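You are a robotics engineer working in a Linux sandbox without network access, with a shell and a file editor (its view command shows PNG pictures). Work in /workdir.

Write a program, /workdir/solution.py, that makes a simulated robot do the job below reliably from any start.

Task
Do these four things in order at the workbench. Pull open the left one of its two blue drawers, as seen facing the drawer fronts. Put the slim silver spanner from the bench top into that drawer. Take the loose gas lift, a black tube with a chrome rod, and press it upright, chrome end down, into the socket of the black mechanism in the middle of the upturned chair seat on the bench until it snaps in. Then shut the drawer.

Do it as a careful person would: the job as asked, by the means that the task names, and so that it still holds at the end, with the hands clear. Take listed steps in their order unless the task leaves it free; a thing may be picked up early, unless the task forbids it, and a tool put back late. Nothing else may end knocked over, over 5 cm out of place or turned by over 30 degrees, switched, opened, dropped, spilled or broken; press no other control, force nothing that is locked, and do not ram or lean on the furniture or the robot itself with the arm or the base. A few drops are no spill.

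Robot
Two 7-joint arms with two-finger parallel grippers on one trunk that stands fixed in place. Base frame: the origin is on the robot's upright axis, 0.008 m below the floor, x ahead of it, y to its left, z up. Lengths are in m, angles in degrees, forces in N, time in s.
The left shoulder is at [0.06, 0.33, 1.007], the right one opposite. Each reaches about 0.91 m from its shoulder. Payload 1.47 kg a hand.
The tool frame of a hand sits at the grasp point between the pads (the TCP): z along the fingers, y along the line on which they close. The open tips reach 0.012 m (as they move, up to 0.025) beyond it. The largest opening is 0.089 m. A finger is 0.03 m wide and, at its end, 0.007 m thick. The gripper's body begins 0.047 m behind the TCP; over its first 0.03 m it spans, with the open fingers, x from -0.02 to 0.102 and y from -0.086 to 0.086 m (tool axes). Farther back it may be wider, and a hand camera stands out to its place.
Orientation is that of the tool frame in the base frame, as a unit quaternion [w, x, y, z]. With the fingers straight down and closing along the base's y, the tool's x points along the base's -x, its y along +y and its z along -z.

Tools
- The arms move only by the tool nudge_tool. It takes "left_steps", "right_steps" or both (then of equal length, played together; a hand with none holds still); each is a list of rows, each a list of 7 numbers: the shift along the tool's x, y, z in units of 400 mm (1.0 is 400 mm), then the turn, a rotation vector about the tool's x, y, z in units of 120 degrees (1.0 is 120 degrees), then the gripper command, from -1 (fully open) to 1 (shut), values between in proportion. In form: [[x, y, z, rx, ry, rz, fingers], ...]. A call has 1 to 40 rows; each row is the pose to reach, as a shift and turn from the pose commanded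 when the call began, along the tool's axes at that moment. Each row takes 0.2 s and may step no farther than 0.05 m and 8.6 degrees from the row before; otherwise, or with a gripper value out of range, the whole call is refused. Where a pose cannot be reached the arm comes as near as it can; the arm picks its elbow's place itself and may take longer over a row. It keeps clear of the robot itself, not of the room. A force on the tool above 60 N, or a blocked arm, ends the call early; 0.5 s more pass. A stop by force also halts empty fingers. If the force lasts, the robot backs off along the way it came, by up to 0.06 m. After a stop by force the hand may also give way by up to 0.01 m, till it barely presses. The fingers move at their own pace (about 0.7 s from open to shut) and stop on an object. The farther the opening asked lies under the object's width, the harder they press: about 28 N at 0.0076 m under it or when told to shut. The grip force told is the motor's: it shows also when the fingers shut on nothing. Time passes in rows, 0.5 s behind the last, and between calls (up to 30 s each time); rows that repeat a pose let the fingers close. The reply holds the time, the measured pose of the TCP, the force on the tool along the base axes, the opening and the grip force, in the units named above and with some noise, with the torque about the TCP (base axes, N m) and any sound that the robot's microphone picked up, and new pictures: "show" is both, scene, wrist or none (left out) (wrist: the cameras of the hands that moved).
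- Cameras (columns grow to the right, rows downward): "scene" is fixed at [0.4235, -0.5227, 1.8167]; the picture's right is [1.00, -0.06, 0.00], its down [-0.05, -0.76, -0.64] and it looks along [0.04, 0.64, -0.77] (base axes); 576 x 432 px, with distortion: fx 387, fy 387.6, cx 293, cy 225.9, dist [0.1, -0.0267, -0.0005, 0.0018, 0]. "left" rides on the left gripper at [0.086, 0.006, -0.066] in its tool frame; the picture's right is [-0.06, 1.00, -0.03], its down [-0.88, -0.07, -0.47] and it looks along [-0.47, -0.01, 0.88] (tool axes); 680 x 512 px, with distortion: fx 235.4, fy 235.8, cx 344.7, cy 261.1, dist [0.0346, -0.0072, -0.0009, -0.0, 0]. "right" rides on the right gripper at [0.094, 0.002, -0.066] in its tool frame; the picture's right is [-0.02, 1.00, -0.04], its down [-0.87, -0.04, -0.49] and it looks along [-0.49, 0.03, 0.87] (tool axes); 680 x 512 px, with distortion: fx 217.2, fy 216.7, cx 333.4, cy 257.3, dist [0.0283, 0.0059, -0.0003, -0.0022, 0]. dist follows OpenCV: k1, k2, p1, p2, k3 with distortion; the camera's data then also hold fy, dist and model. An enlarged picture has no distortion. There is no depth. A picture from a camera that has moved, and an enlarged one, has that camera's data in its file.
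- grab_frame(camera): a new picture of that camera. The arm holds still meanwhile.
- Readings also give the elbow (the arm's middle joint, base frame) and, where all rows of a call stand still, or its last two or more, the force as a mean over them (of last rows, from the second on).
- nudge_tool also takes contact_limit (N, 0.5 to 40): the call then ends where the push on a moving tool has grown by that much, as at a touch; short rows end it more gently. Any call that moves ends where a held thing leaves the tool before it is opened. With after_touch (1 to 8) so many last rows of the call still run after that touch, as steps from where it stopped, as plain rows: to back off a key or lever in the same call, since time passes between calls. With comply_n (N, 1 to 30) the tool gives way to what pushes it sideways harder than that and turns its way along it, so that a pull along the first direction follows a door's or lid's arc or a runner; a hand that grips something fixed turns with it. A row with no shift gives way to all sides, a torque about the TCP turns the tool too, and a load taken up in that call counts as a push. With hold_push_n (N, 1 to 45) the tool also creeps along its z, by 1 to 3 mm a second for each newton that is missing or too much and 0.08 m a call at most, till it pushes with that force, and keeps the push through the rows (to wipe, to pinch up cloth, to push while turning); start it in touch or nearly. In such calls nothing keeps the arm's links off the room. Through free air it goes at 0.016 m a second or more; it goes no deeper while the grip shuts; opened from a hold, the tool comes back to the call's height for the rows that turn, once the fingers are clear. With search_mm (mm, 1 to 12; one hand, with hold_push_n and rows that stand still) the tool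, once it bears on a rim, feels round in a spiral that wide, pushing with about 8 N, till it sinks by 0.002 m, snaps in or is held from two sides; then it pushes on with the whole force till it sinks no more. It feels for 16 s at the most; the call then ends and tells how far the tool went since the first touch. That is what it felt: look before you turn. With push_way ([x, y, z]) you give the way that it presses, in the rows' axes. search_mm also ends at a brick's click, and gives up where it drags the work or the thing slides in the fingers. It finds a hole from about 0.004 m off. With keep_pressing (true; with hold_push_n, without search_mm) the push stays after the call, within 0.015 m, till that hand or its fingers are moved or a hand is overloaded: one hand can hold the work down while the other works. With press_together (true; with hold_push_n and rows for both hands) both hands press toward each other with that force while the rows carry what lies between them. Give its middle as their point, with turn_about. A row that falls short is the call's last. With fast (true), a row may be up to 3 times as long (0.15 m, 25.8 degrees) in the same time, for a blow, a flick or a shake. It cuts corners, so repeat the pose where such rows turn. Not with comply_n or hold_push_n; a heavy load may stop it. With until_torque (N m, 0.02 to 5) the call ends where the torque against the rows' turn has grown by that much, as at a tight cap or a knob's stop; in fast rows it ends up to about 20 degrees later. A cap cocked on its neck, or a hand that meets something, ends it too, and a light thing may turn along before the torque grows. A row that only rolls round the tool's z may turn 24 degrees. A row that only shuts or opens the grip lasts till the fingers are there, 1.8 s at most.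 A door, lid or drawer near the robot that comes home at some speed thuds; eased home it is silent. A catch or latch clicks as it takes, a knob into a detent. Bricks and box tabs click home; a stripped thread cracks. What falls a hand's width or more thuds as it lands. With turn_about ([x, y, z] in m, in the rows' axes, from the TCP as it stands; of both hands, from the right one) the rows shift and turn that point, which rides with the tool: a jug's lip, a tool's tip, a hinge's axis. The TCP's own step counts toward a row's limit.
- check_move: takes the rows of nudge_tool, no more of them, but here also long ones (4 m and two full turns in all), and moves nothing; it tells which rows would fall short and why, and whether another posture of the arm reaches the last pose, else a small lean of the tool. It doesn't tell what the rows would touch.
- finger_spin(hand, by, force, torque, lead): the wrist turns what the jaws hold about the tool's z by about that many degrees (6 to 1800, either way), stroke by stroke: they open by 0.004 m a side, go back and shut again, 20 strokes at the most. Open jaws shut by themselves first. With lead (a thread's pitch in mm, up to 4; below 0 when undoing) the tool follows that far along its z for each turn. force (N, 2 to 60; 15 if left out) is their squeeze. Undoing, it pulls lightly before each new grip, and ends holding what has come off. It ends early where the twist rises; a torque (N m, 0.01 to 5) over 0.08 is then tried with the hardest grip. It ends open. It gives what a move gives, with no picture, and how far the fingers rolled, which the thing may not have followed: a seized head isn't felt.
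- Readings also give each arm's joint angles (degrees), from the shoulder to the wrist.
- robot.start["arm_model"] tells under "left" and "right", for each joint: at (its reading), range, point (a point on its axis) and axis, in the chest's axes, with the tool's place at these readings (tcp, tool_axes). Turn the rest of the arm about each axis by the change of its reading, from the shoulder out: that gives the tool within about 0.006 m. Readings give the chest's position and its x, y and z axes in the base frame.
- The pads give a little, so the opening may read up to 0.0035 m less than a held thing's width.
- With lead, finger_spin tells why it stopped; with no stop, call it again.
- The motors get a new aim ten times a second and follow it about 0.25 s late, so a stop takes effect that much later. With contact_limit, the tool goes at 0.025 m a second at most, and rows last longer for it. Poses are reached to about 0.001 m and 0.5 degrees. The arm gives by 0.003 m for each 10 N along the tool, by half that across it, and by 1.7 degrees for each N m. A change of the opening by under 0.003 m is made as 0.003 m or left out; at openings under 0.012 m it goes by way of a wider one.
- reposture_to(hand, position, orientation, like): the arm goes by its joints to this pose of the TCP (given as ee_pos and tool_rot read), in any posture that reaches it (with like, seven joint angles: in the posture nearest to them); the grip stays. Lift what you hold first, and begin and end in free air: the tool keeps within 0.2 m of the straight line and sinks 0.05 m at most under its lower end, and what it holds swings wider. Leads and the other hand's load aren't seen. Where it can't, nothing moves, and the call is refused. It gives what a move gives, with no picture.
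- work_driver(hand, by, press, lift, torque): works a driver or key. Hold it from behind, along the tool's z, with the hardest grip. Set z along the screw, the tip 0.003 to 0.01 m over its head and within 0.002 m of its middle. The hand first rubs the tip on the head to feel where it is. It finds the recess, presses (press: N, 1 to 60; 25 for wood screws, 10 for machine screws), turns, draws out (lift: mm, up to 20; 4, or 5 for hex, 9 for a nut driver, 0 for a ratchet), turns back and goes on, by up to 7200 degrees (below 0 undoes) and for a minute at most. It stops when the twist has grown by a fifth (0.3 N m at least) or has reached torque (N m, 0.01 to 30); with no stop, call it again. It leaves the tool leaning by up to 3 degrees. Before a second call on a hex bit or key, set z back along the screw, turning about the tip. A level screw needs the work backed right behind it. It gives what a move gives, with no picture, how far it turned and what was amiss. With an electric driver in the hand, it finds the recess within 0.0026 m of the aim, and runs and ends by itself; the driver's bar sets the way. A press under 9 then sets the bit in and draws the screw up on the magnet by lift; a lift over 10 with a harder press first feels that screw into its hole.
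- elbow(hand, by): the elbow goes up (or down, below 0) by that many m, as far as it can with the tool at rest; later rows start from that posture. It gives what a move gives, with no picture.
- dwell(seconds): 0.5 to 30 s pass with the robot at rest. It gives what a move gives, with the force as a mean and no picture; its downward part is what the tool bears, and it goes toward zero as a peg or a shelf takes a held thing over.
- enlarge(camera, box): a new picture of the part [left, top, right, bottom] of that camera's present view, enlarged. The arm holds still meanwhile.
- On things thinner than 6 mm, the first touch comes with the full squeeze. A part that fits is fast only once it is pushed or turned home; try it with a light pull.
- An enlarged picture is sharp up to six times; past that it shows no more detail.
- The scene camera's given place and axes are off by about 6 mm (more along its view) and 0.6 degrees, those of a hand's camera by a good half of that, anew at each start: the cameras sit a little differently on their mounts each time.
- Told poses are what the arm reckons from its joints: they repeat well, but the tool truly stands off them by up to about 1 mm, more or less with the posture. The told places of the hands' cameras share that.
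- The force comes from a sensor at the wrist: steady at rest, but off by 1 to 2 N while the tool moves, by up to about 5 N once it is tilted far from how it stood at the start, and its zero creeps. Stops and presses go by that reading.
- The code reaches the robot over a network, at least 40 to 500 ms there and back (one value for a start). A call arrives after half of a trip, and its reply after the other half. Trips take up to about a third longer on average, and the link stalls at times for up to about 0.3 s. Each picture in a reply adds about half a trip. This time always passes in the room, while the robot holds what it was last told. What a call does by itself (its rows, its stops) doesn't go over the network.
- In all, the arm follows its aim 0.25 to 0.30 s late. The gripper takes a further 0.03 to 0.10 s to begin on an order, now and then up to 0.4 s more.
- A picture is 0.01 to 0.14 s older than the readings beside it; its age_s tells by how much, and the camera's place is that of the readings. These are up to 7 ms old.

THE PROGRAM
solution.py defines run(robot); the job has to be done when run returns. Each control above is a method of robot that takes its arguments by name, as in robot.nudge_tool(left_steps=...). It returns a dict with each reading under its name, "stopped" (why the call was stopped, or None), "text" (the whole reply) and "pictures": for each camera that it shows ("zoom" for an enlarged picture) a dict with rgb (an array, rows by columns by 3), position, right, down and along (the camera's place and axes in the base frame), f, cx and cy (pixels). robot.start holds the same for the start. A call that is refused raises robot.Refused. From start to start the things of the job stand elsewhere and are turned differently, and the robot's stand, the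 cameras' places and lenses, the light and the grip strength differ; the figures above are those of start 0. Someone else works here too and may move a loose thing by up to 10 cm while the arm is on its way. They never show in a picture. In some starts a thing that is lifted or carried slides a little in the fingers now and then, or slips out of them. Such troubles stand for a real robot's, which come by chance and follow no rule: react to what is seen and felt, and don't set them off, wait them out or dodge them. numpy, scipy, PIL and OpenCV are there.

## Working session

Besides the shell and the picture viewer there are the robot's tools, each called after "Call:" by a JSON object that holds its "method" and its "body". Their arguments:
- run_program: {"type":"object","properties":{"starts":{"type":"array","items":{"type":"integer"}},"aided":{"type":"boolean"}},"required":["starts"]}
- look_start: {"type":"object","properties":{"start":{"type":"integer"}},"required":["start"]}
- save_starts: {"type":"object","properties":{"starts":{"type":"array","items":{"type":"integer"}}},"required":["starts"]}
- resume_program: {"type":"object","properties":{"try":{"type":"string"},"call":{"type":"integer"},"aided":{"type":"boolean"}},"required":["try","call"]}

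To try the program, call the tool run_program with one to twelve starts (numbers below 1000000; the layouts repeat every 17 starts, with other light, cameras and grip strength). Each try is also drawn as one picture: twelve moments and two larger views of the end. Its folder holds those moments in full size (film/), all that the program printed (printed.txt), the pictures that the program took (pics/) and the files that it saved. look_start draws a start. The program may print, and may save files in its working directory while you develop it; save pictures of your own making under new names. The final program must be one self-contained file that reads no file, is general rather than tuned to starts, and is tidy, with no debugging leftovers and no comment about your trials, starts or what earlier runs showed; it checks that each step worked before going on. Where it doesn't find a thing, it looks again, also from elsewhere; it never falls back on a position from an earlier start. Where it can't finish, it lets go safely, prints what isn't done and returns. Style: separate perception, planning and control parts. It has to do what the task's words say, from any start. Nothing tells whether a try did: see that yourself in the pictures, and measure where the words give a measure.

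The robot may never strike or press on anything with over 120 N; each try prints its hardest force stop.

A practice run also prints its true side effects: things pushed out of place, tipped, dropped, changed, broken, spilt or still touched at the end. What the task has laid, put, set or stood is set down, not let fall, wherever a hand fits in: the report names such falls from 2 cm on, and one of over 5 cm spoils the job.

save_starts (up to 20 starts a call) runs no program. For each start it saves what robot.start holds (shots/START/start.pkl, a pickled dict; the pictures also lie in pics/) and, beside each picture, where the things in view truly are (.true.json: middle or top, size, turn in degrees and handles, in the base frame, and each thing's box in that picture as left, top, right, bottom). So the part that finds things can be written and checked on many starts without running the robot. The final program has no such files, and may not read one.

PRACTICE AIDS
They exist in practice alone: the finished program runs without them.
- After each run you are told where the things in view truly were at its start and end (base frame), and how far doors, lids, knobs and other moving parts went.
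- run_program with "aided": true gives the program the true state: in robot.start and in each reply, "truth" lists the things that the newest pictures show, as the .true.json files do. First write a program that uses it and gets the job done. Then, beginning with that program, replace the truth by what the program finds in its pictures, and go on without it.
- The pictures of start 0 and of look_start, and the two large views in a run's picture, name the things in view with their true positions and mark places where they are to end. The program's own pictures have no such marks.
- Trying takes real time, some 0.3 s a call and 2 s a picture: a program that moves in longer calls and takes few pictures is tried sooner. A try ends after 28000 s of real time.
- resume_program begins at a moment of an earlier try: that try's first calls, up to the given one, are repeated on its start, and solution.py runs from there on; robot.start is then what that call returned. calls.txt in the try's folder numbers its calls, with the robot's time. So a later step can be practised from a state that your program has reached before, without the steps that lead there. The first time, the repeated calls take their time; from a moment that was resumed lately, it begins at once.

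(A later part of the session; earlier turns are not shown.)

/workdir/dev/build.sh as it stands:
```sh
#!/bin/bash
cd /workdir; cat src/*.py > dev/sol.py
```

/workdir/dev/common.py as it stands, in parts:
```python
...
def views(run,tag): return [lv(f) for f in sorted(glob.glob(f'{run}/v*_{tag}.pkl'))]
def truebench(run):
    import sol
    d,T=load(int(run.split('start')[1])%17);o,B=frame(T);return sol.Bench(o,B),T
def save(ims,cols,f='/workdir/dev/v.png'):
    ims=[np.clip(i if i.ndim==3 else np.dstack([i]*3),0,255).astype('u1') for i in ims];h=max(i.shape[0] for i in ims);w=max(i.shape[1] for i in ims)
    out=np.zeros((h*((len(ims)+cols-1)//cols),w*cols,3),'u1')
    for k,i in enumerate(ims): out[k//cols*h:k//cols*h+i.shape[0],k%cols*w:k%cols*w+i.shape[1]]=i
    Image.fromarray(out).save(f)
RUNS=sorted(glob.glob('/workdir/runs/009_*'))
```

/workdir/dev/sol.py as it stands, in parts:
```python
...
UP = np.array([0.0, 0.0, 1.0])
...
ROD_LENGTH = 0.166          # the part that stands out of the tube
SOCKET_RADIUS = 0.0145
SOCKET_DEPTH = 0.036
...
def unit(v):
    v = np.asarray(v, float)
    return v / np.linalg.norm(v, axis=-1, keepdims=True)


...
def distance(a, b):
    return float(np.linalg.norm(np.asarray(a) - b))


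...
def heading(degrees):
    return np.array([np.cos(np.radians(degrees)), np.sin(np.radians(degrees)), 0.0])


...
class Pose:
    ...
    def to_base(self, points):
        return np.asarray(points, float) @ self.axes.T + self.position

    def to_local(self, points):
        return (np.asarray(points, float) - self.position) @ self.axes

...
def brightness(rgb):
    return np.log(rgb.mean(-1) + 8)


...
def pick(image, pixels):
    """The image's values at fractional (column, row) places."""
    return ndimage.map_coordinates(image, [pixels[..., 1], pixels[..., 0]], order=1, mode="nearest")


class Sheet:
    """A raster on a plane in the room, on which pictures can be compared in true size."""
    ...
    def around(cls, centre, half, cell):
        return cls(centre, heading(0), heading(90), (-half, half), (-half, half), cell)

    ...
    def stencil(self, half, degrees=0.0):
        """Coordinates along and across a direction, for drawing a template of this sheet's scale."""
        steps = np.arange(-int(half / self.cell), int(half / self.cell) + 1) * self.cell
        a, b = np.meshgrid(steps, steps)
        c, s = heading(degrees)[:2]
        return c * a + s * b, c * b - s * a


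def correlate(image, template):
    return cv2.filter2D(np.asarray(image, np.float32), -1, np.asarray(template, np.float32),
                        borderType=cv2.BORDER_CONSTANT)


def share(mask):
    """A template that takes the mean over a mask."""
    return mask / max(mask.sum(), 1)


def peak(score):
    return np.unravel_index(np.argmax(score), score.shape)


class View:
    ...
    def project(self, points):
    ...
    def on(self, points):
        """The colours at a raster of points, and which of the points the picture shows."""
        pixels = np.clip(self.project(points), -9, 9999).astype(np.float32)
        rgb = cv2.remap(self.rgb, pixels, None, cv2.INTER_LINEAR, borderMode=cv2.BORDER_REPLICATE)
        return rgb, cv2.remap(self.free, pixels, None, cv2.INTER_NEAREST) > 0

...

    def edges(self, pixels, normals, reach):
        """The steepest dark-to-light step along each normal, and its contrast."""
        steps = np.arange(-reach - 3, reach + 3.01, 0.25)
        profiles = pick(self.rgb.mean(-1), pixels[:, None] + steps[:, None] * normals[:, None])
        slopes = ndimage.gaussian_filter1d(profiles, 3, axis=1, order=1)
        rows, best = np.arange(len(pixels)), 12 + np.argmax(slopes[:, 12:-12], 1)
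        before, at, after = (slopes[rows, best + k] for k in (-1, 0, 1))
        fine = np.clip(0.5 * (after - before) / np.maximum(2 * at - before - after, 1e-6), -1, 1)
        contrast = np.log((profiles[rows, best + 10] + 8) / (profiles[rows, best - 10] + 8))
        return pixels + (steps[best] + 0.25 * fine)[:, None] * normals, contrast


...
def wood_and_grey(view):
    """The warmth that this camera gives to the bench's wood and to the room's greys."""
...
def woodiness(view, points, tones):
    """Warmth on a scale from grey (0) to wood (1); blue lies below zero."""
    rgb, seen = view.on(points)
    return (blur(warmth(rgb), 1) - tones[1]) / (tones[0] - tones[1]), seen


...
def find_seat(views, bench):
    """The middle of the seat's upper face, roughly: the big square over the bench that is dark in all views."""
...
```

View /workdir/dev/v.png

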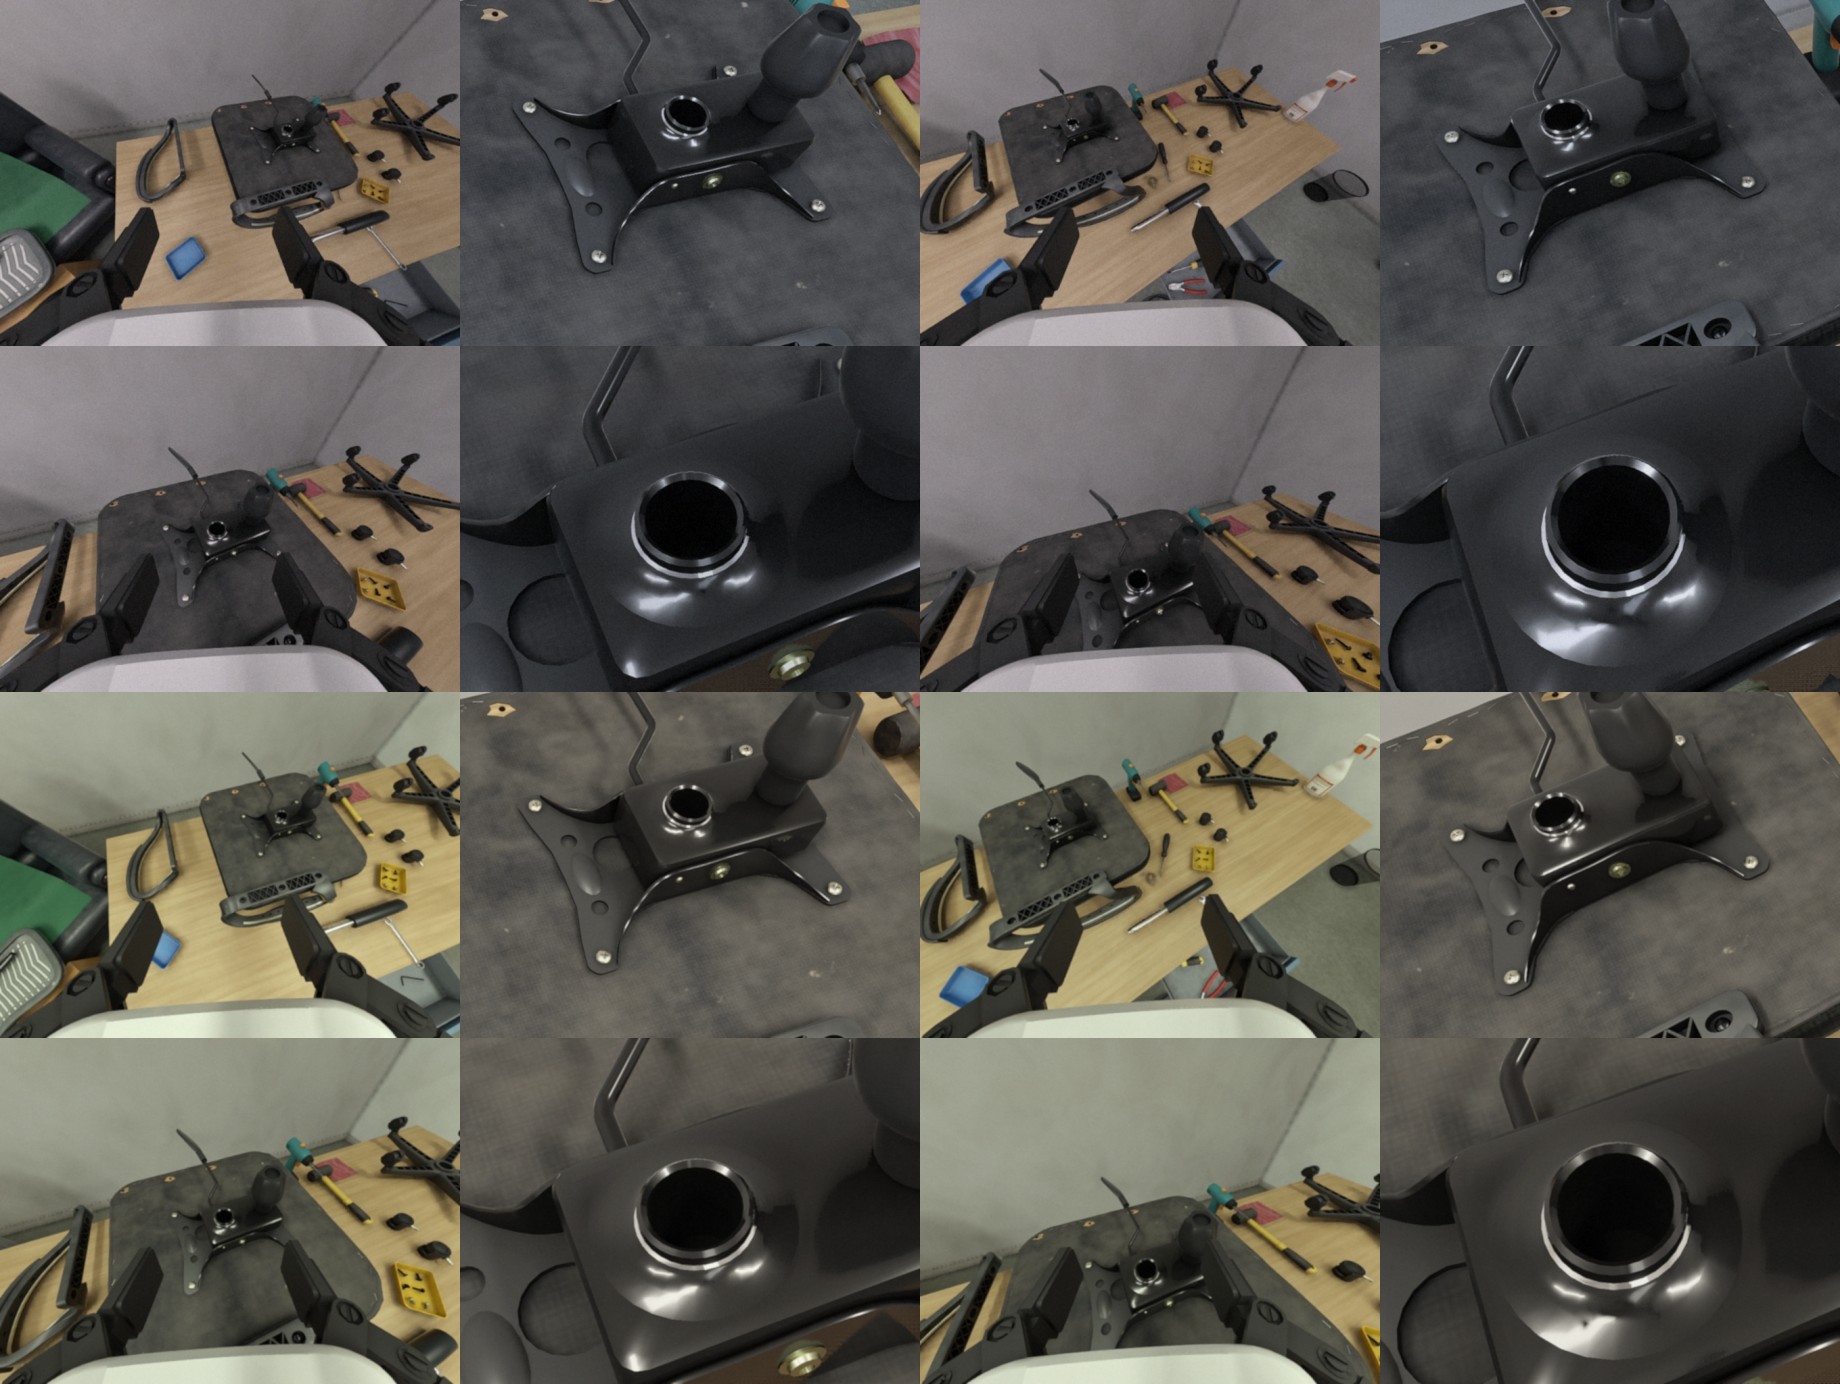

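```bash
cd /workdir && cat > src/26_socket.py <<'E'
def find_socket(views, seat):
    """The middle of the socket's mouth, roughly: the black disc in a lighter rim over the seat's middle."""
    best = (0.4, None)
    for height in np.arange(-0.03, 0.15, 0.003):
        sheet = Sheet.around(seat + height * UP, 0.13, 0.0015)
        radius = np.hypot(*sheet.stencil(SOCKET_RADIUS + 0.007)) - SOCKET_RADIUS
        template = share((radius > 0.001) & (radius < 0.006)) - share(radius < -0.001)
        score = np.min([correlate(brightness(rgb), template) * (correlate(seen, share(radius < 1)) > 0.99)
                        for rgb, seen in (view.on(sheet.points) for view in views)], 0)
        if score.max() > best[0]:
            best = (score.max(), sheet.points[peak(score)])
    return best[1]


def fit_socket(views, rough):
    """The middle of the socket's mouth, from a level circle fitted to the hole's edge in close views."""
    outward = np.array([heading(a) for a in range(0, 360, 5)])
    along = np.cross(UP, outward)
    circle = np.append(rough, SOCKET_RADIUS)

    def misfit(values, outlines):
        rim = values[:3] + values[3] * outward
        return np.concatenate([((view.project(rim) - edge) * normals).sum(1)[clear] / scale
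                               for view, scale, normals, edge, clear in outlines])

    for reach in (0.003, 0.002, 0.001):
        outlines = []
        for view in views:
            scale = view.focal[0] / distance(view.position, rough)
            pixels, normals = view.normals(circle[:3] + circle[3] * outward, along, outward)
            edge, contrast = view.edges(pixels, normals, round(reach * scale), np.median(view.rgb.mean(-1)))
            outlines.append((view, scale, normals, edge, contrast > 0.2))
        if min(outline[-1].mean() for outline in outlines) < 0.4:
            return None
        fit = least_squares(misfit, circle, args=(outlines,), loss="cauchy", f_scale=reach / 4, x_scale=1e-3,
                            gtol=None)
        circle = fit.x
    print(circle[3], np.median(np.abs(fit.fun)), [o[-1].mean() for o in outlines])
    return circle[:3] if abs(circle[3] / SOCKET_RADIUS - 1) < 0.15 and np.median(np.abs(fit.fun)) < 0.001 else None


E
python - <<'E'
s=open('/workdir/src/20_view.py').read()
s=s.replace('''    def edges(self, pixels, normals, reach):
        """The steepest dark-to-light step along each normal, and its contrast."""''','''    def edges(self, pixels, normals, reach, ceiling=255):
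        """The steepest dark-to-light step along each normal, and its contrast; the ceiling cuts off glints."""''')
s=s.replace('''        profiles = pick(self.rgb.mean(-1), pixels[:, None] + steps[:, None] * normals[:, None])
''','''        light = np.minimum(self.rgb.mean(-1), ceiling)
        profiles = pick(light, pixels[:, None] + steps[:, None] * normals[:, None])
''')
open('/workdir/src/20_view.py','w').write(s)
E
bash dev/build.sh; cd dev; cat > t5.py <<'E'
from common import *
from sol import *
import time
E=[]
for r in RUNS:
    b,T=truebench(r)
    if not views(r,'top'):continue
    t=time.time()
    s=find_seat([views(r,t)[0] for t in('seat0','seat1')],b)
    far=[views(r,t)[1] for t in('seat0','seat1')];near=[views(r,t)[1] for t in('sock0','sock1')]
    a=find_socket(far,s)
    a2=find_socket(near,s)
    f0=fit_socket(far,a);f=fit_socket(near,a2)
    S=np.array([-.282,.597,.268])
    print(r[-8:],*[None if x is None else ((b.to_local(x)-S)*1e3).round(1) for x in(a,a2,f0,f)],round(time.time()-t,1))
print({k:v for k,v in near[0].truth.items() if 'seat' in k or 'mech' in k or 'turn' in k})
E
OMP_NUM_THREADS=1 python t5.py
```

```text
0.01495679875281093 0.0001727411943159628 [np.float64(1.0), np.float64(1.0)]
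0.015591583746842719 0.00020537272889088894 [np.float64(1.0), np.float64(1.0)]
_start12 [-1.1  2.3 -2. ] [-0.7 -1.9  4. ] [-1.5  0.9 -0.7] [ 1.   1.7 -2.2] 1.4
0.015064341073552734 0.00013599788460646607 [np.float64(1.0), np.float64(1.0)]
0.015561947105998206 0.00020221566951028245 [np.float64(1.0), np.float64(1.0)]
_start14 [-0.1  1.6  1. ] [-1.2 -1.6  7. ] [0.3 1.6 1. ] [0.2 1.  1.1] 1.4
0.015205534886306786 0.00036146565145567364 [np.float64(1.0), np.float64(1.0)]
0.016221878446335367 0.00020951552292607155 [np.float64(1.0), np.float64(1.0)]
_start18 [-3. -2.  1.] [-1.9 -1.   1. ] [-2.3 -1.  -0.4] [  0.7   4.8 -10. ] 1.4
0.015058863146543538 0.00014669818930843659 [np.float64(1.0), np.float64(1.0)]
0.015380335119249527 0.0001814991322710203 [np.float64(1.0), np.float64(1.0)]
9_start2 [0.  1.4 1. ] [-3.7 -5.3 13. ] [0.6 0.6 1.1] [-0.9 -0.6  4. ] 1.5
0.014995669441828256 0.00015901226560828403 [np.float64(1.0), np.float64(1.0)]
0.0158392101274603 0.00018769392496161024 [np.float64(1.0), np.float64(1.0)]
_start21 [-3.9 -0.7  1. ] [-2.9 -3.9  7. ] [-3.3 -1.   1.4] [ 0.1  2.2 -3.4] 1.5
0.01484705761981866 0.0007608922329848066 [np.float64(0.9583333333333334), np.float64(1.0)]
0.015896252479724145 0.00018464028276476613 [np.float64(1.0), np.float64(1.0)]
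_start22 [ 3.7 -0.7  1. ] [ 0.2 -3.6 10. ] [ 3.4 -1.4  0.6] [ 2.5  3.8 -3.7] 1.5
0.015410858047868826 0.00044831985569455176 [np.float64(1.0), np.float64(1.0)]
0.015364809702156697 0.00019323074007547998 [np.float64(1.0), np.float64(1.0)]
_start26 [1.8 3.3 3. ] [-1. -5. 15.] [2.7 3.8 2.1] [1.  0.2 4.6] 1.5
0.015103952502431817 0.0002957753576543971 [np.float64(0.6111111111111112), np.float64(1.0)]
0.015594061488325981 0.00017538705227327132 [np.float64(1.0), np.float64(1.0)]
_start27 [0.5 3.2 1. ] [-2.3 -2.9 10. ] [0.7 4.7 1.5] [-0.6  1.7  1. ] 1.5
0.01488498830149645 0.0006111098534123051 [np.float64(1.0), np.float64(1.0)]
0.015771329907025494 0.00018881935673216758 [np.float64(1.0), np.float64(1.0)]
_start28 [-2.5 -2.9  7. ] [-1.3 -3.8 10. ] [-3.   1.4  3.8] [-0.7  3.1 -2.8] 1.5
0.015146581035494731 0.0003990106593009128 [np.float64(1.0), np.float64(1.0)]
0.01575803116297236 0.0001978096391020376 [np.float64(1.0), np.float64(1.0)]
_start32 [3.  2.6 1. ] [-2.7 -6.7 19. ] [1.6 2.2 0.1] [ 0.6  2.4 -0.1] 1.5
0.015787987656423846 0.0005237907369760523 [np.float64(1.0), np.float64(1.0)]
0.01578675698449996 0.0001780226026202636 [np.float64(1.0), np.float64(1.0)]
9_start4 [0.9 0.6 1. ] [-3.6 -5.7 13. ] [-0.3 -0.8  1.6] [ 1.1  2.9 -3.4] 1.5
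{'tilt mechanism': {'name': 'tilt mechanism', 'centre': [0.823, 0.688, 0.982], 'size': [0.24, 0.188, 0.048], 'yaw': -43.0, 'tilt': 0, 'foot_top_z': [0.958, 1.006]}, 'tension knob of the bench seat': {'name': 'tension knob of the bench seat', 'centre': [0.876, 0.638, 1.056], 'handles': [[0.876, 0.638, 1.066]], 'moves': 'turns', 'axis': [0.0, 0.0, -1.0], 'pivot': [0.876, 0.638, 1.008], 'now': 360.0, 'shut_open': [0.0, 1440.0]}, 'chair seat': {'name': 'chair seat', 'centre': [0.815, 0.695, 0.92], 'size': [0.48, 0.48, 0.075], 'yaw': -43.0, 'tilt': 0, 'foot_top_z': [0.883, 0.958]}, 'turntable': {'name': 'turntable', 'centre': [0.815, 0.695, 0.864], 'moves': 'turns', 'axis': [0.0, 0.0, 1.0], 'pivot': [0.815, 0.695, 0.883], 'now': -0.0, 'shut_open': [0.0, 360.0]}, 'height lever of the bench seat': {'name': 'height lever of the bench seat', 'centre': [0.966, 0.85, 1.007], 'handles': [[1.0, 0.898, 1.014]], 'moves': 'turns', 'axis': [-0.73, 0.68, 0.0], 'pivot': [0.843, 0.724, 0.988], 'now': -0.0, 'shut_open': [0.0, 7.0]}}
```

```bash
cd /workdir/dev; cat > t6.py <<'E'
from common import *
from sol import *
ims=[]
for r in RUNS[:11]:
    b,T=truebench(r)
    near=[views(r,t)[1] for t in('seat1','sock1')]
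    for v in near:
        sh=Sheet(b.to_base([-.282,.597,.268]),b.right,-b.inward,(-.028,.028),(-.028,.028),.00024)
        im=255*(v.on(sh.points)[0]/150)**.5
        for a in range(0,360,30):
            for R in(.0145,):cv2.circle(im,(int((.028+R*heading(a)[0])/.00024),int((.028+R*heading(a)[1])/.00024)),1,(255,0,0),-1)
        ims.append(im)
    print(b.to_local(near[1].truth['turntable']['pivot']))
save(ims,8)
E
OMP_NUM_THREADS=1 python t6.py
```

```text
Traceback (most recent call last):
  File "/workdir/dev/t6.py", line 13, in <module>
    print(b.to_local(near[1].truth['turntable']['pivot']))
                     ~~~~~~~~~~~~~^^^^^^^^^^^^^
KeyError: 'turntable'
```

View /workdir/dev/v.png

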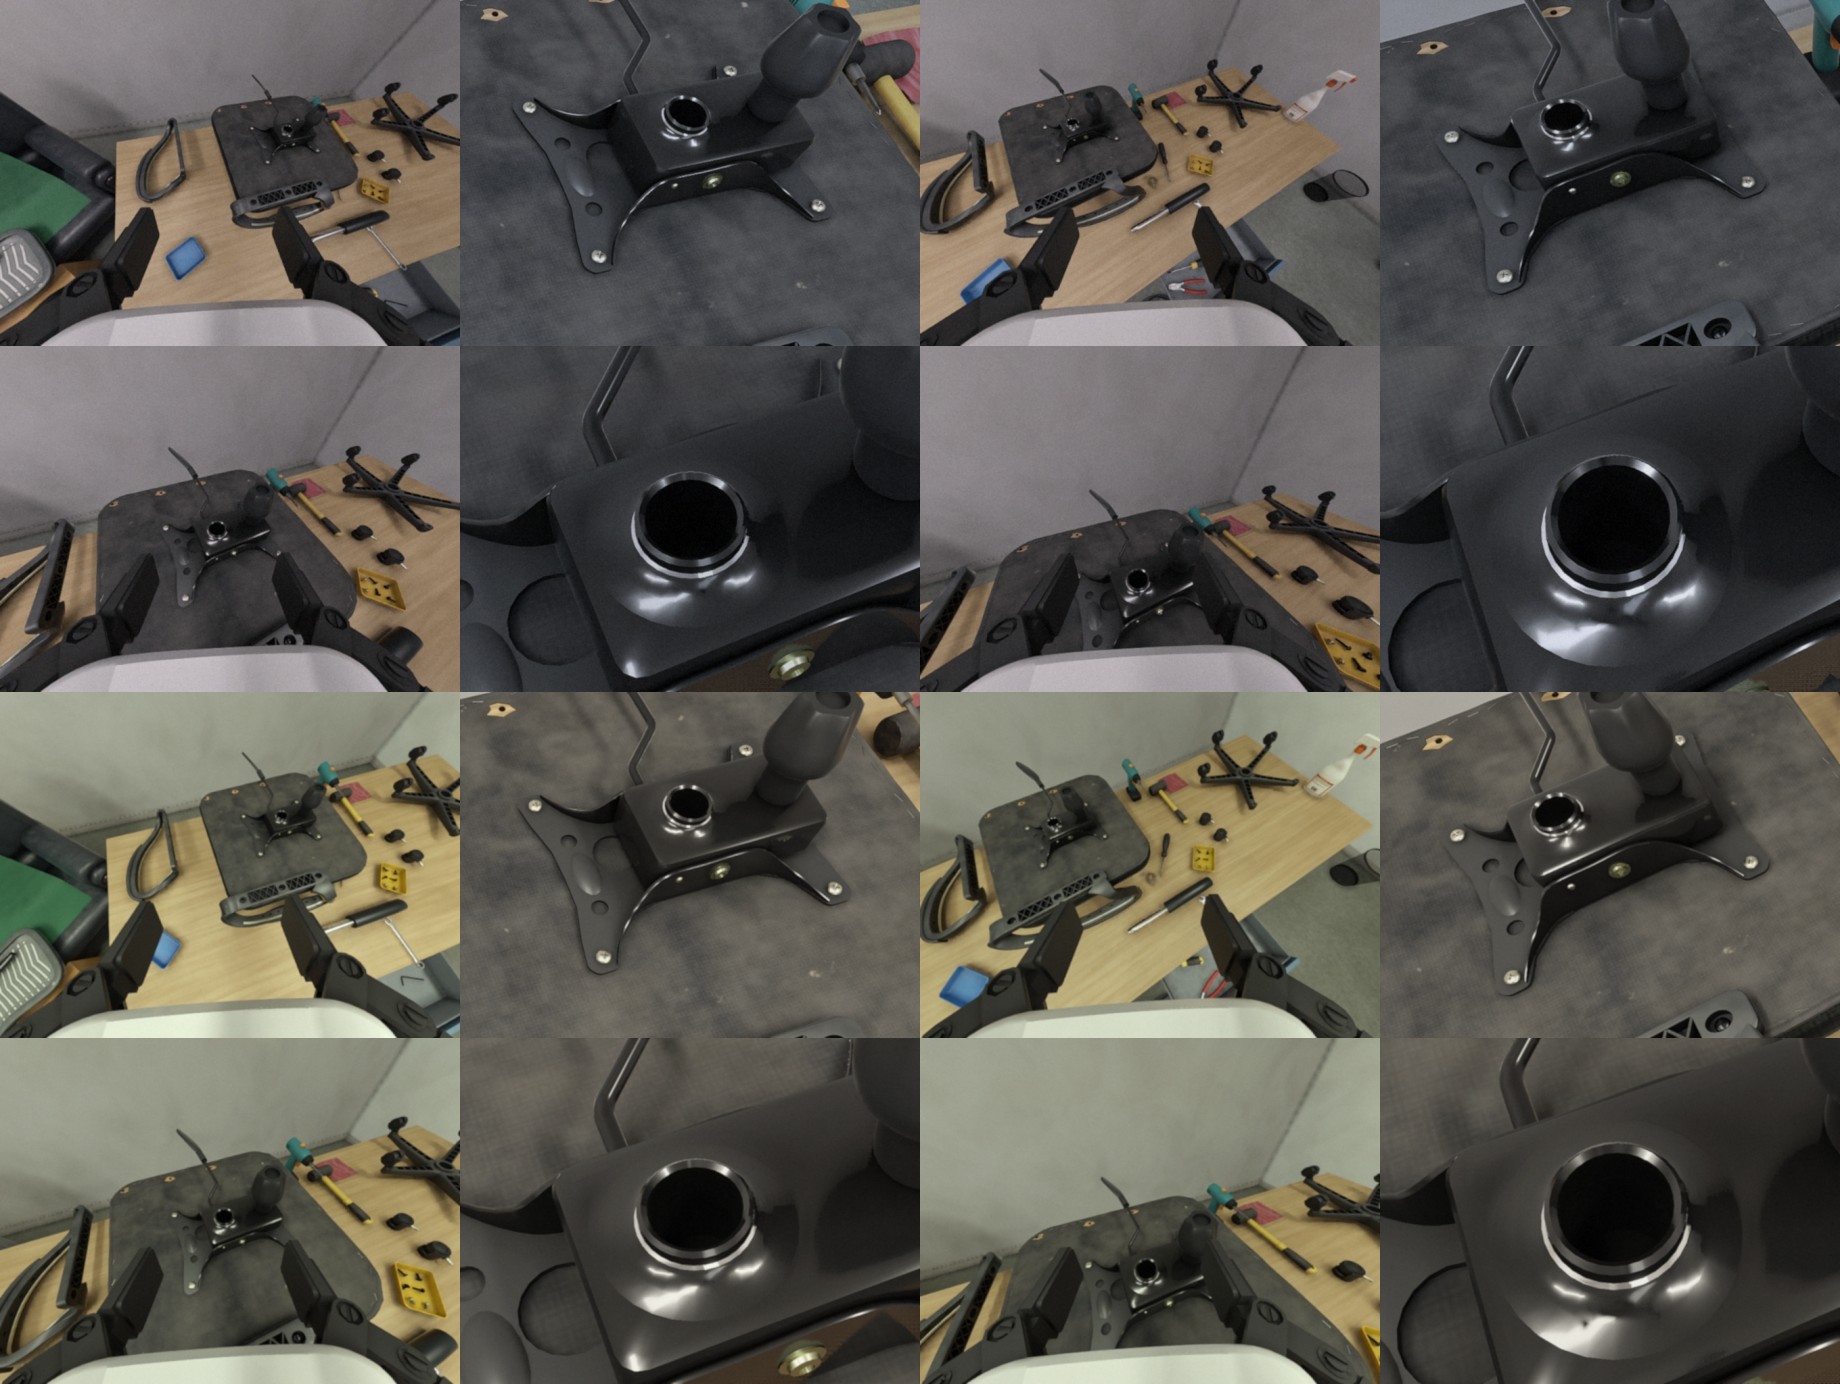

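```bash
cd /workdir/dev; sed -i "s/near\[1\].truth\['turntable'\]\['pivot'\]/views(r,'seat0')[0].truth['chair seat']['centre']/" t6.py; OMP_NUM_THREADS=1 python t6.py
```

```text
Traceback (most recent call last):
  File "/workdir/dev/t6.py", line 13, in <module>
    print(b.to_local(views(r,'seat0')[0].truth['chair seat']['centre']))
                     ~~~~~~~~~~~~~~~~~~~~~~~~~^^^^^^^^^^^^^^
KeyError: 'chair seat'
```

```bash
cd /workdir/dev; sed -i "s/^    print(b.to_local.*/    TT={};[TT.update(v.truth) for v in views(r,'s*')];print(b.to_local(TT['chair seat']['centre']) if 'chair seat' in TT else list(TT))/" t6.py; OMP_NUM_THREADS=1 python t6.py
```

```text
[-0.2822  0.5977  0.172 ]
[-0.282   0.5972  0.172 ]
[-0.2825  0.5967  0.172 ]
[-0.282   0.5976  0.172 ]
[-0.2823  0.5966  0.172 ]
[-0.2819  0.5964  0.172 ]
[-0.2819  0.5979  0.172 ]
[-0.2824  0.5976  0.171 ]
[-0.2821  0.5978  0.172 ]
[-0.2826  0.5967  0.171 ]
[-0.2829  0.5973  0.172 ]
```

View /workdir/dev/v.png

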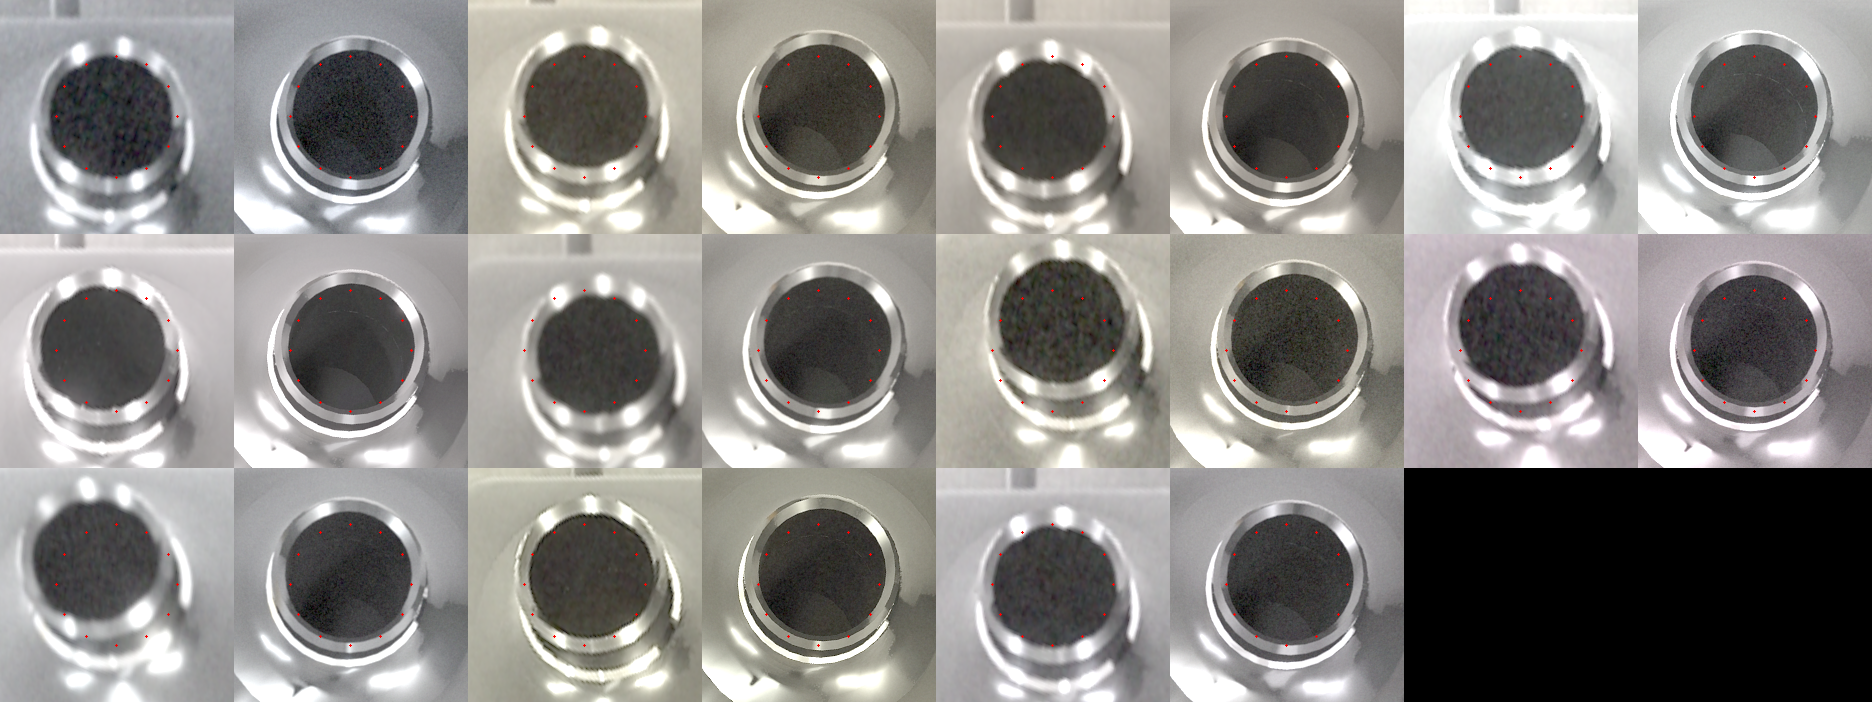

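```bash
cd /workdir && cat > src/26_socket.py <<'E'
def hole_contrast(view, sheet, radius):
    """For each place on a level sheet, how much darker a disc there is than its rim."""
    rgb, seen = view.on(sheet.points)
    light = np.minimum(brightness(rgb), np.median(brightness(view.rgb[::8, ::8])))
    beyond = np.hypot(*sheet.stencil(radius + 0.004)) - radius
    template = share((beyond > 0) & (beyond < 0.003)) - share((beyond < 0) & (beyond > -10 * sheet.cell))
    return correlate(light, template) * (correlate(seen, share(beyond < 0.003)) > 0.99)


def find_socket(views, seat):
    """The middle of the socket's mouth, roughly: the black disc that all views show over the seat's middle."""
    best = (0.3, None)
    for height in np.arange(-0.03, 0.15, 0.003):
        sheet = Sheet.around(seat + height * UP, 0.13, 0.0015)
        score = np.min([hole_contrast(view, sheet, SOCKET_RADIUS) for view in views], 0)
        if score.max() > best[0]:
            best = (score.max(), sheet.points[peak(score)])
    return best[1]


def fit_socket(views, rough):
    """The middle of the socket's mouth, where the lines of sight meet; the nearer views count for more."""
    sheet = Sheet.around(rough, 0.04, 0.00025)
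    rows, values = [], []
    for view in views:
        score = np.max([hole_contrast(view, sheet, SOCKET_RADIUS * k) for k in np.arange(0.9, 1.11, 0.02)], 0)
        if score.max() < 0.3:
            return None
        sight = unit(sheet.points[peak(score)] - view.position)
        rows.append((np.eye(3) - np.outer(sight, sight)) / distance(view.hand.position, rough))
        values.append(rows[-1] @ view.position)
    return np.linalg.lstsq(np.vstack(rows), np.concatenate(values), rcond=None)[0]


E
sed -i 's/SOCKET_RADIUS = 0.0145/SOCKET_RADIUS = 0.0155/' src/10_head.py
bash dev/build.sh; cd dev; cat > t5.py <<'E'
from common import *
from sol import *
import time
E=[]
for r in RUNS:
    b,T=truebench(r)
    if not views(r,'top'):continue
    t=time.time()
    s=find_seat([views(r,t)[0] for t in('seat0','seat1')],b)
    far=[views(r,t)[1] for t in('seat0','seat1')];near=[views(r,t)[1] for t in('sock0','sock1')]
    a=find_socket(far,s)
    sh=Sheet.around(a,.13,.0015);sc=np.min([hole_contrast(v,sh,SOCKET_RADIUS) for v in far],0)
    f=fit_socket(far+near,a)
    TT={};[TT.update(v.truth) for v in views(r,'s*')]
    S=b.to_local(TT['chair seat']['centre']);S[2]=.27
    print(r[-8:],*[None if x is None else ((b.to_local(x)-S)*1e3).round(1) for x in(a,f)],round(time.time()-t,1),sc.max().round(2),sc[np.hypot(sh.a,sh.b)>.03].max().round(2))
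E
OMP_NUM_THREADS=1 python t5.py
cat > t7.py <<'E'
from common import *
from sol import *
ims=[]
for r in RUNS[:11]:
    b,T=truebench(r)
    for tag in('span',):
        v=views(r,tag)[0]
        sh=Sheet(b.to_base([0,0,.002]),b.right,-b.inward,(-.08,.2),(-.28,.04),.0012)
        rgb,seen=v.on(sh.points);w,_=woodiness(v,sh.points,wood_and_grey(v))
        ims+=[rgb*seen[...,None],(w+.5)*130*seen]
save(ims,8)
E
OMP_NUM_THREADS=1 python t7.py
```

```text
_start12 [-0.9  1.6 -4. ] [ 1.   1.  -3.4] 1.5 1.3 0.22
_start14 [-0.1  1.4 -1. ] [ 0.3  1.3 -1. ] 1.3 1.36 0.25
_start18 [-2.6 -1.7 -1. ] [-0.1  1.2 -3.7] 1.3 1.32 0.2
9_start2 [ 0.   0.8 -1. ] [-0.2  1.  -1.2] 1.3 1.34 0.25
_start21 [-3.6 -0.3 -1. ] [-0.4  1.  -1.9] 1.3 1.38 0.2
_start22 [ 3.4 -2.3  2. ] [ 1.8  2.3 -1.5] 1.4 1.09 0.23
_start26 [1.7 2.4 1. ] [1.3 0.6 1.3] 1.4 1.33 0.23
_start27 [ 0.9  2.6 -1. ] [-0.1  1.6 -1. ] 1.4 1.07 0.24
_start28 [-2.7  0.6  2. ] [-1.1 -0.1  1. ] 1.3 1.24 0.21
_start32 [ 1.5  3.  -1. ] [ 1.2  2.6 -0.8] 1.4 1.22 0.22
9_start4 [ 2.8 -0.9 -1. ] [ 1.5  1.2 -2.3] 1.3 1.25 0.22
```

View /workdir/dev/v.png

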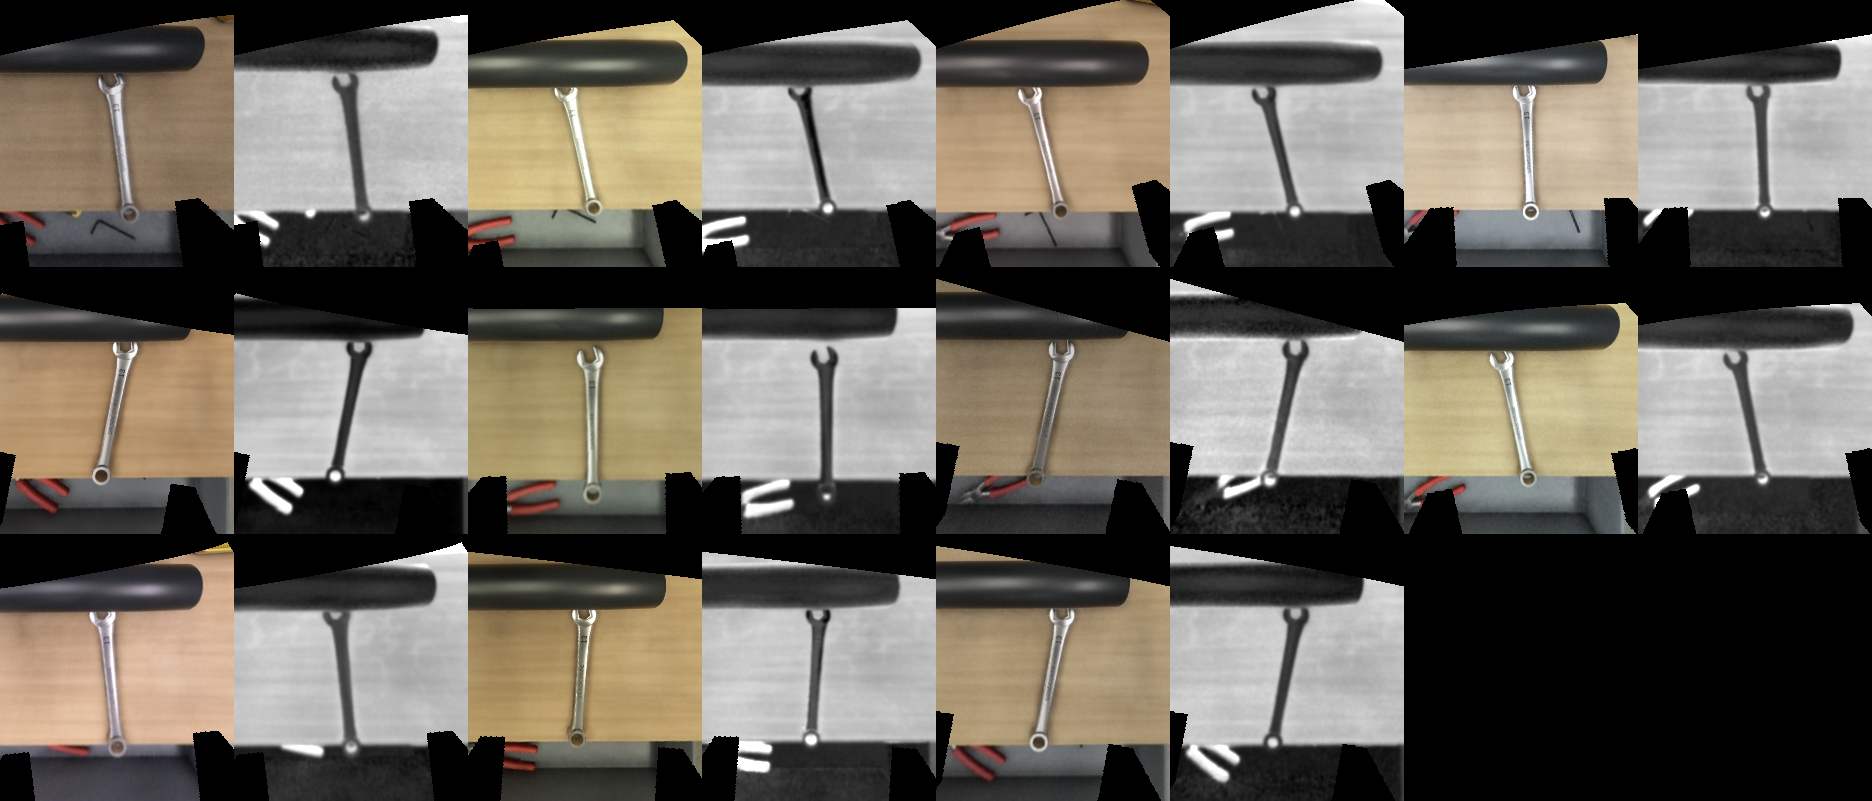

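```bash
cd /workdir/dev; cat > t7.py <<'E'
from common import *
from sol import *
ims=[]
for r in RUNS[:11:2]:
    b,T=truebench(r)
    for tag in('top','lift'):
        v=views(r,tag)[0]
        sh=Sheet(b.to_base([0,0,.025]),b.right,-b.inward,(-.33,.2),(-.31,-.11),.0012)
        rgb,seen=v.on(sh.points);w,_=woodiness(v,sh.points,wood_and_grey(v))
        ims+=[rgb*seen[...,None],(w+.5)*130*seen]
save(ims,4)
ims=[]
for r in RUNS[:11]:
    b,T=truebench(r)
    v=views(r,'tub')[0]
    sh=Sheet(b.to_base([0,0,-.154]),b.right,-b.inward,(-.3,.3),(-.12,.28),.0013)
    rgb,seen=v.on(sh.points);im=rgb*(.5+.5*seen[...,None]);im[int(.12/.0013),::4]=(255,0,0);ims.append(im)
save(ims,4,'/workdir/dev/m0.png')
E
OMP_NUM_THREADS=1 python t7.py
```

```text
(no output)
```

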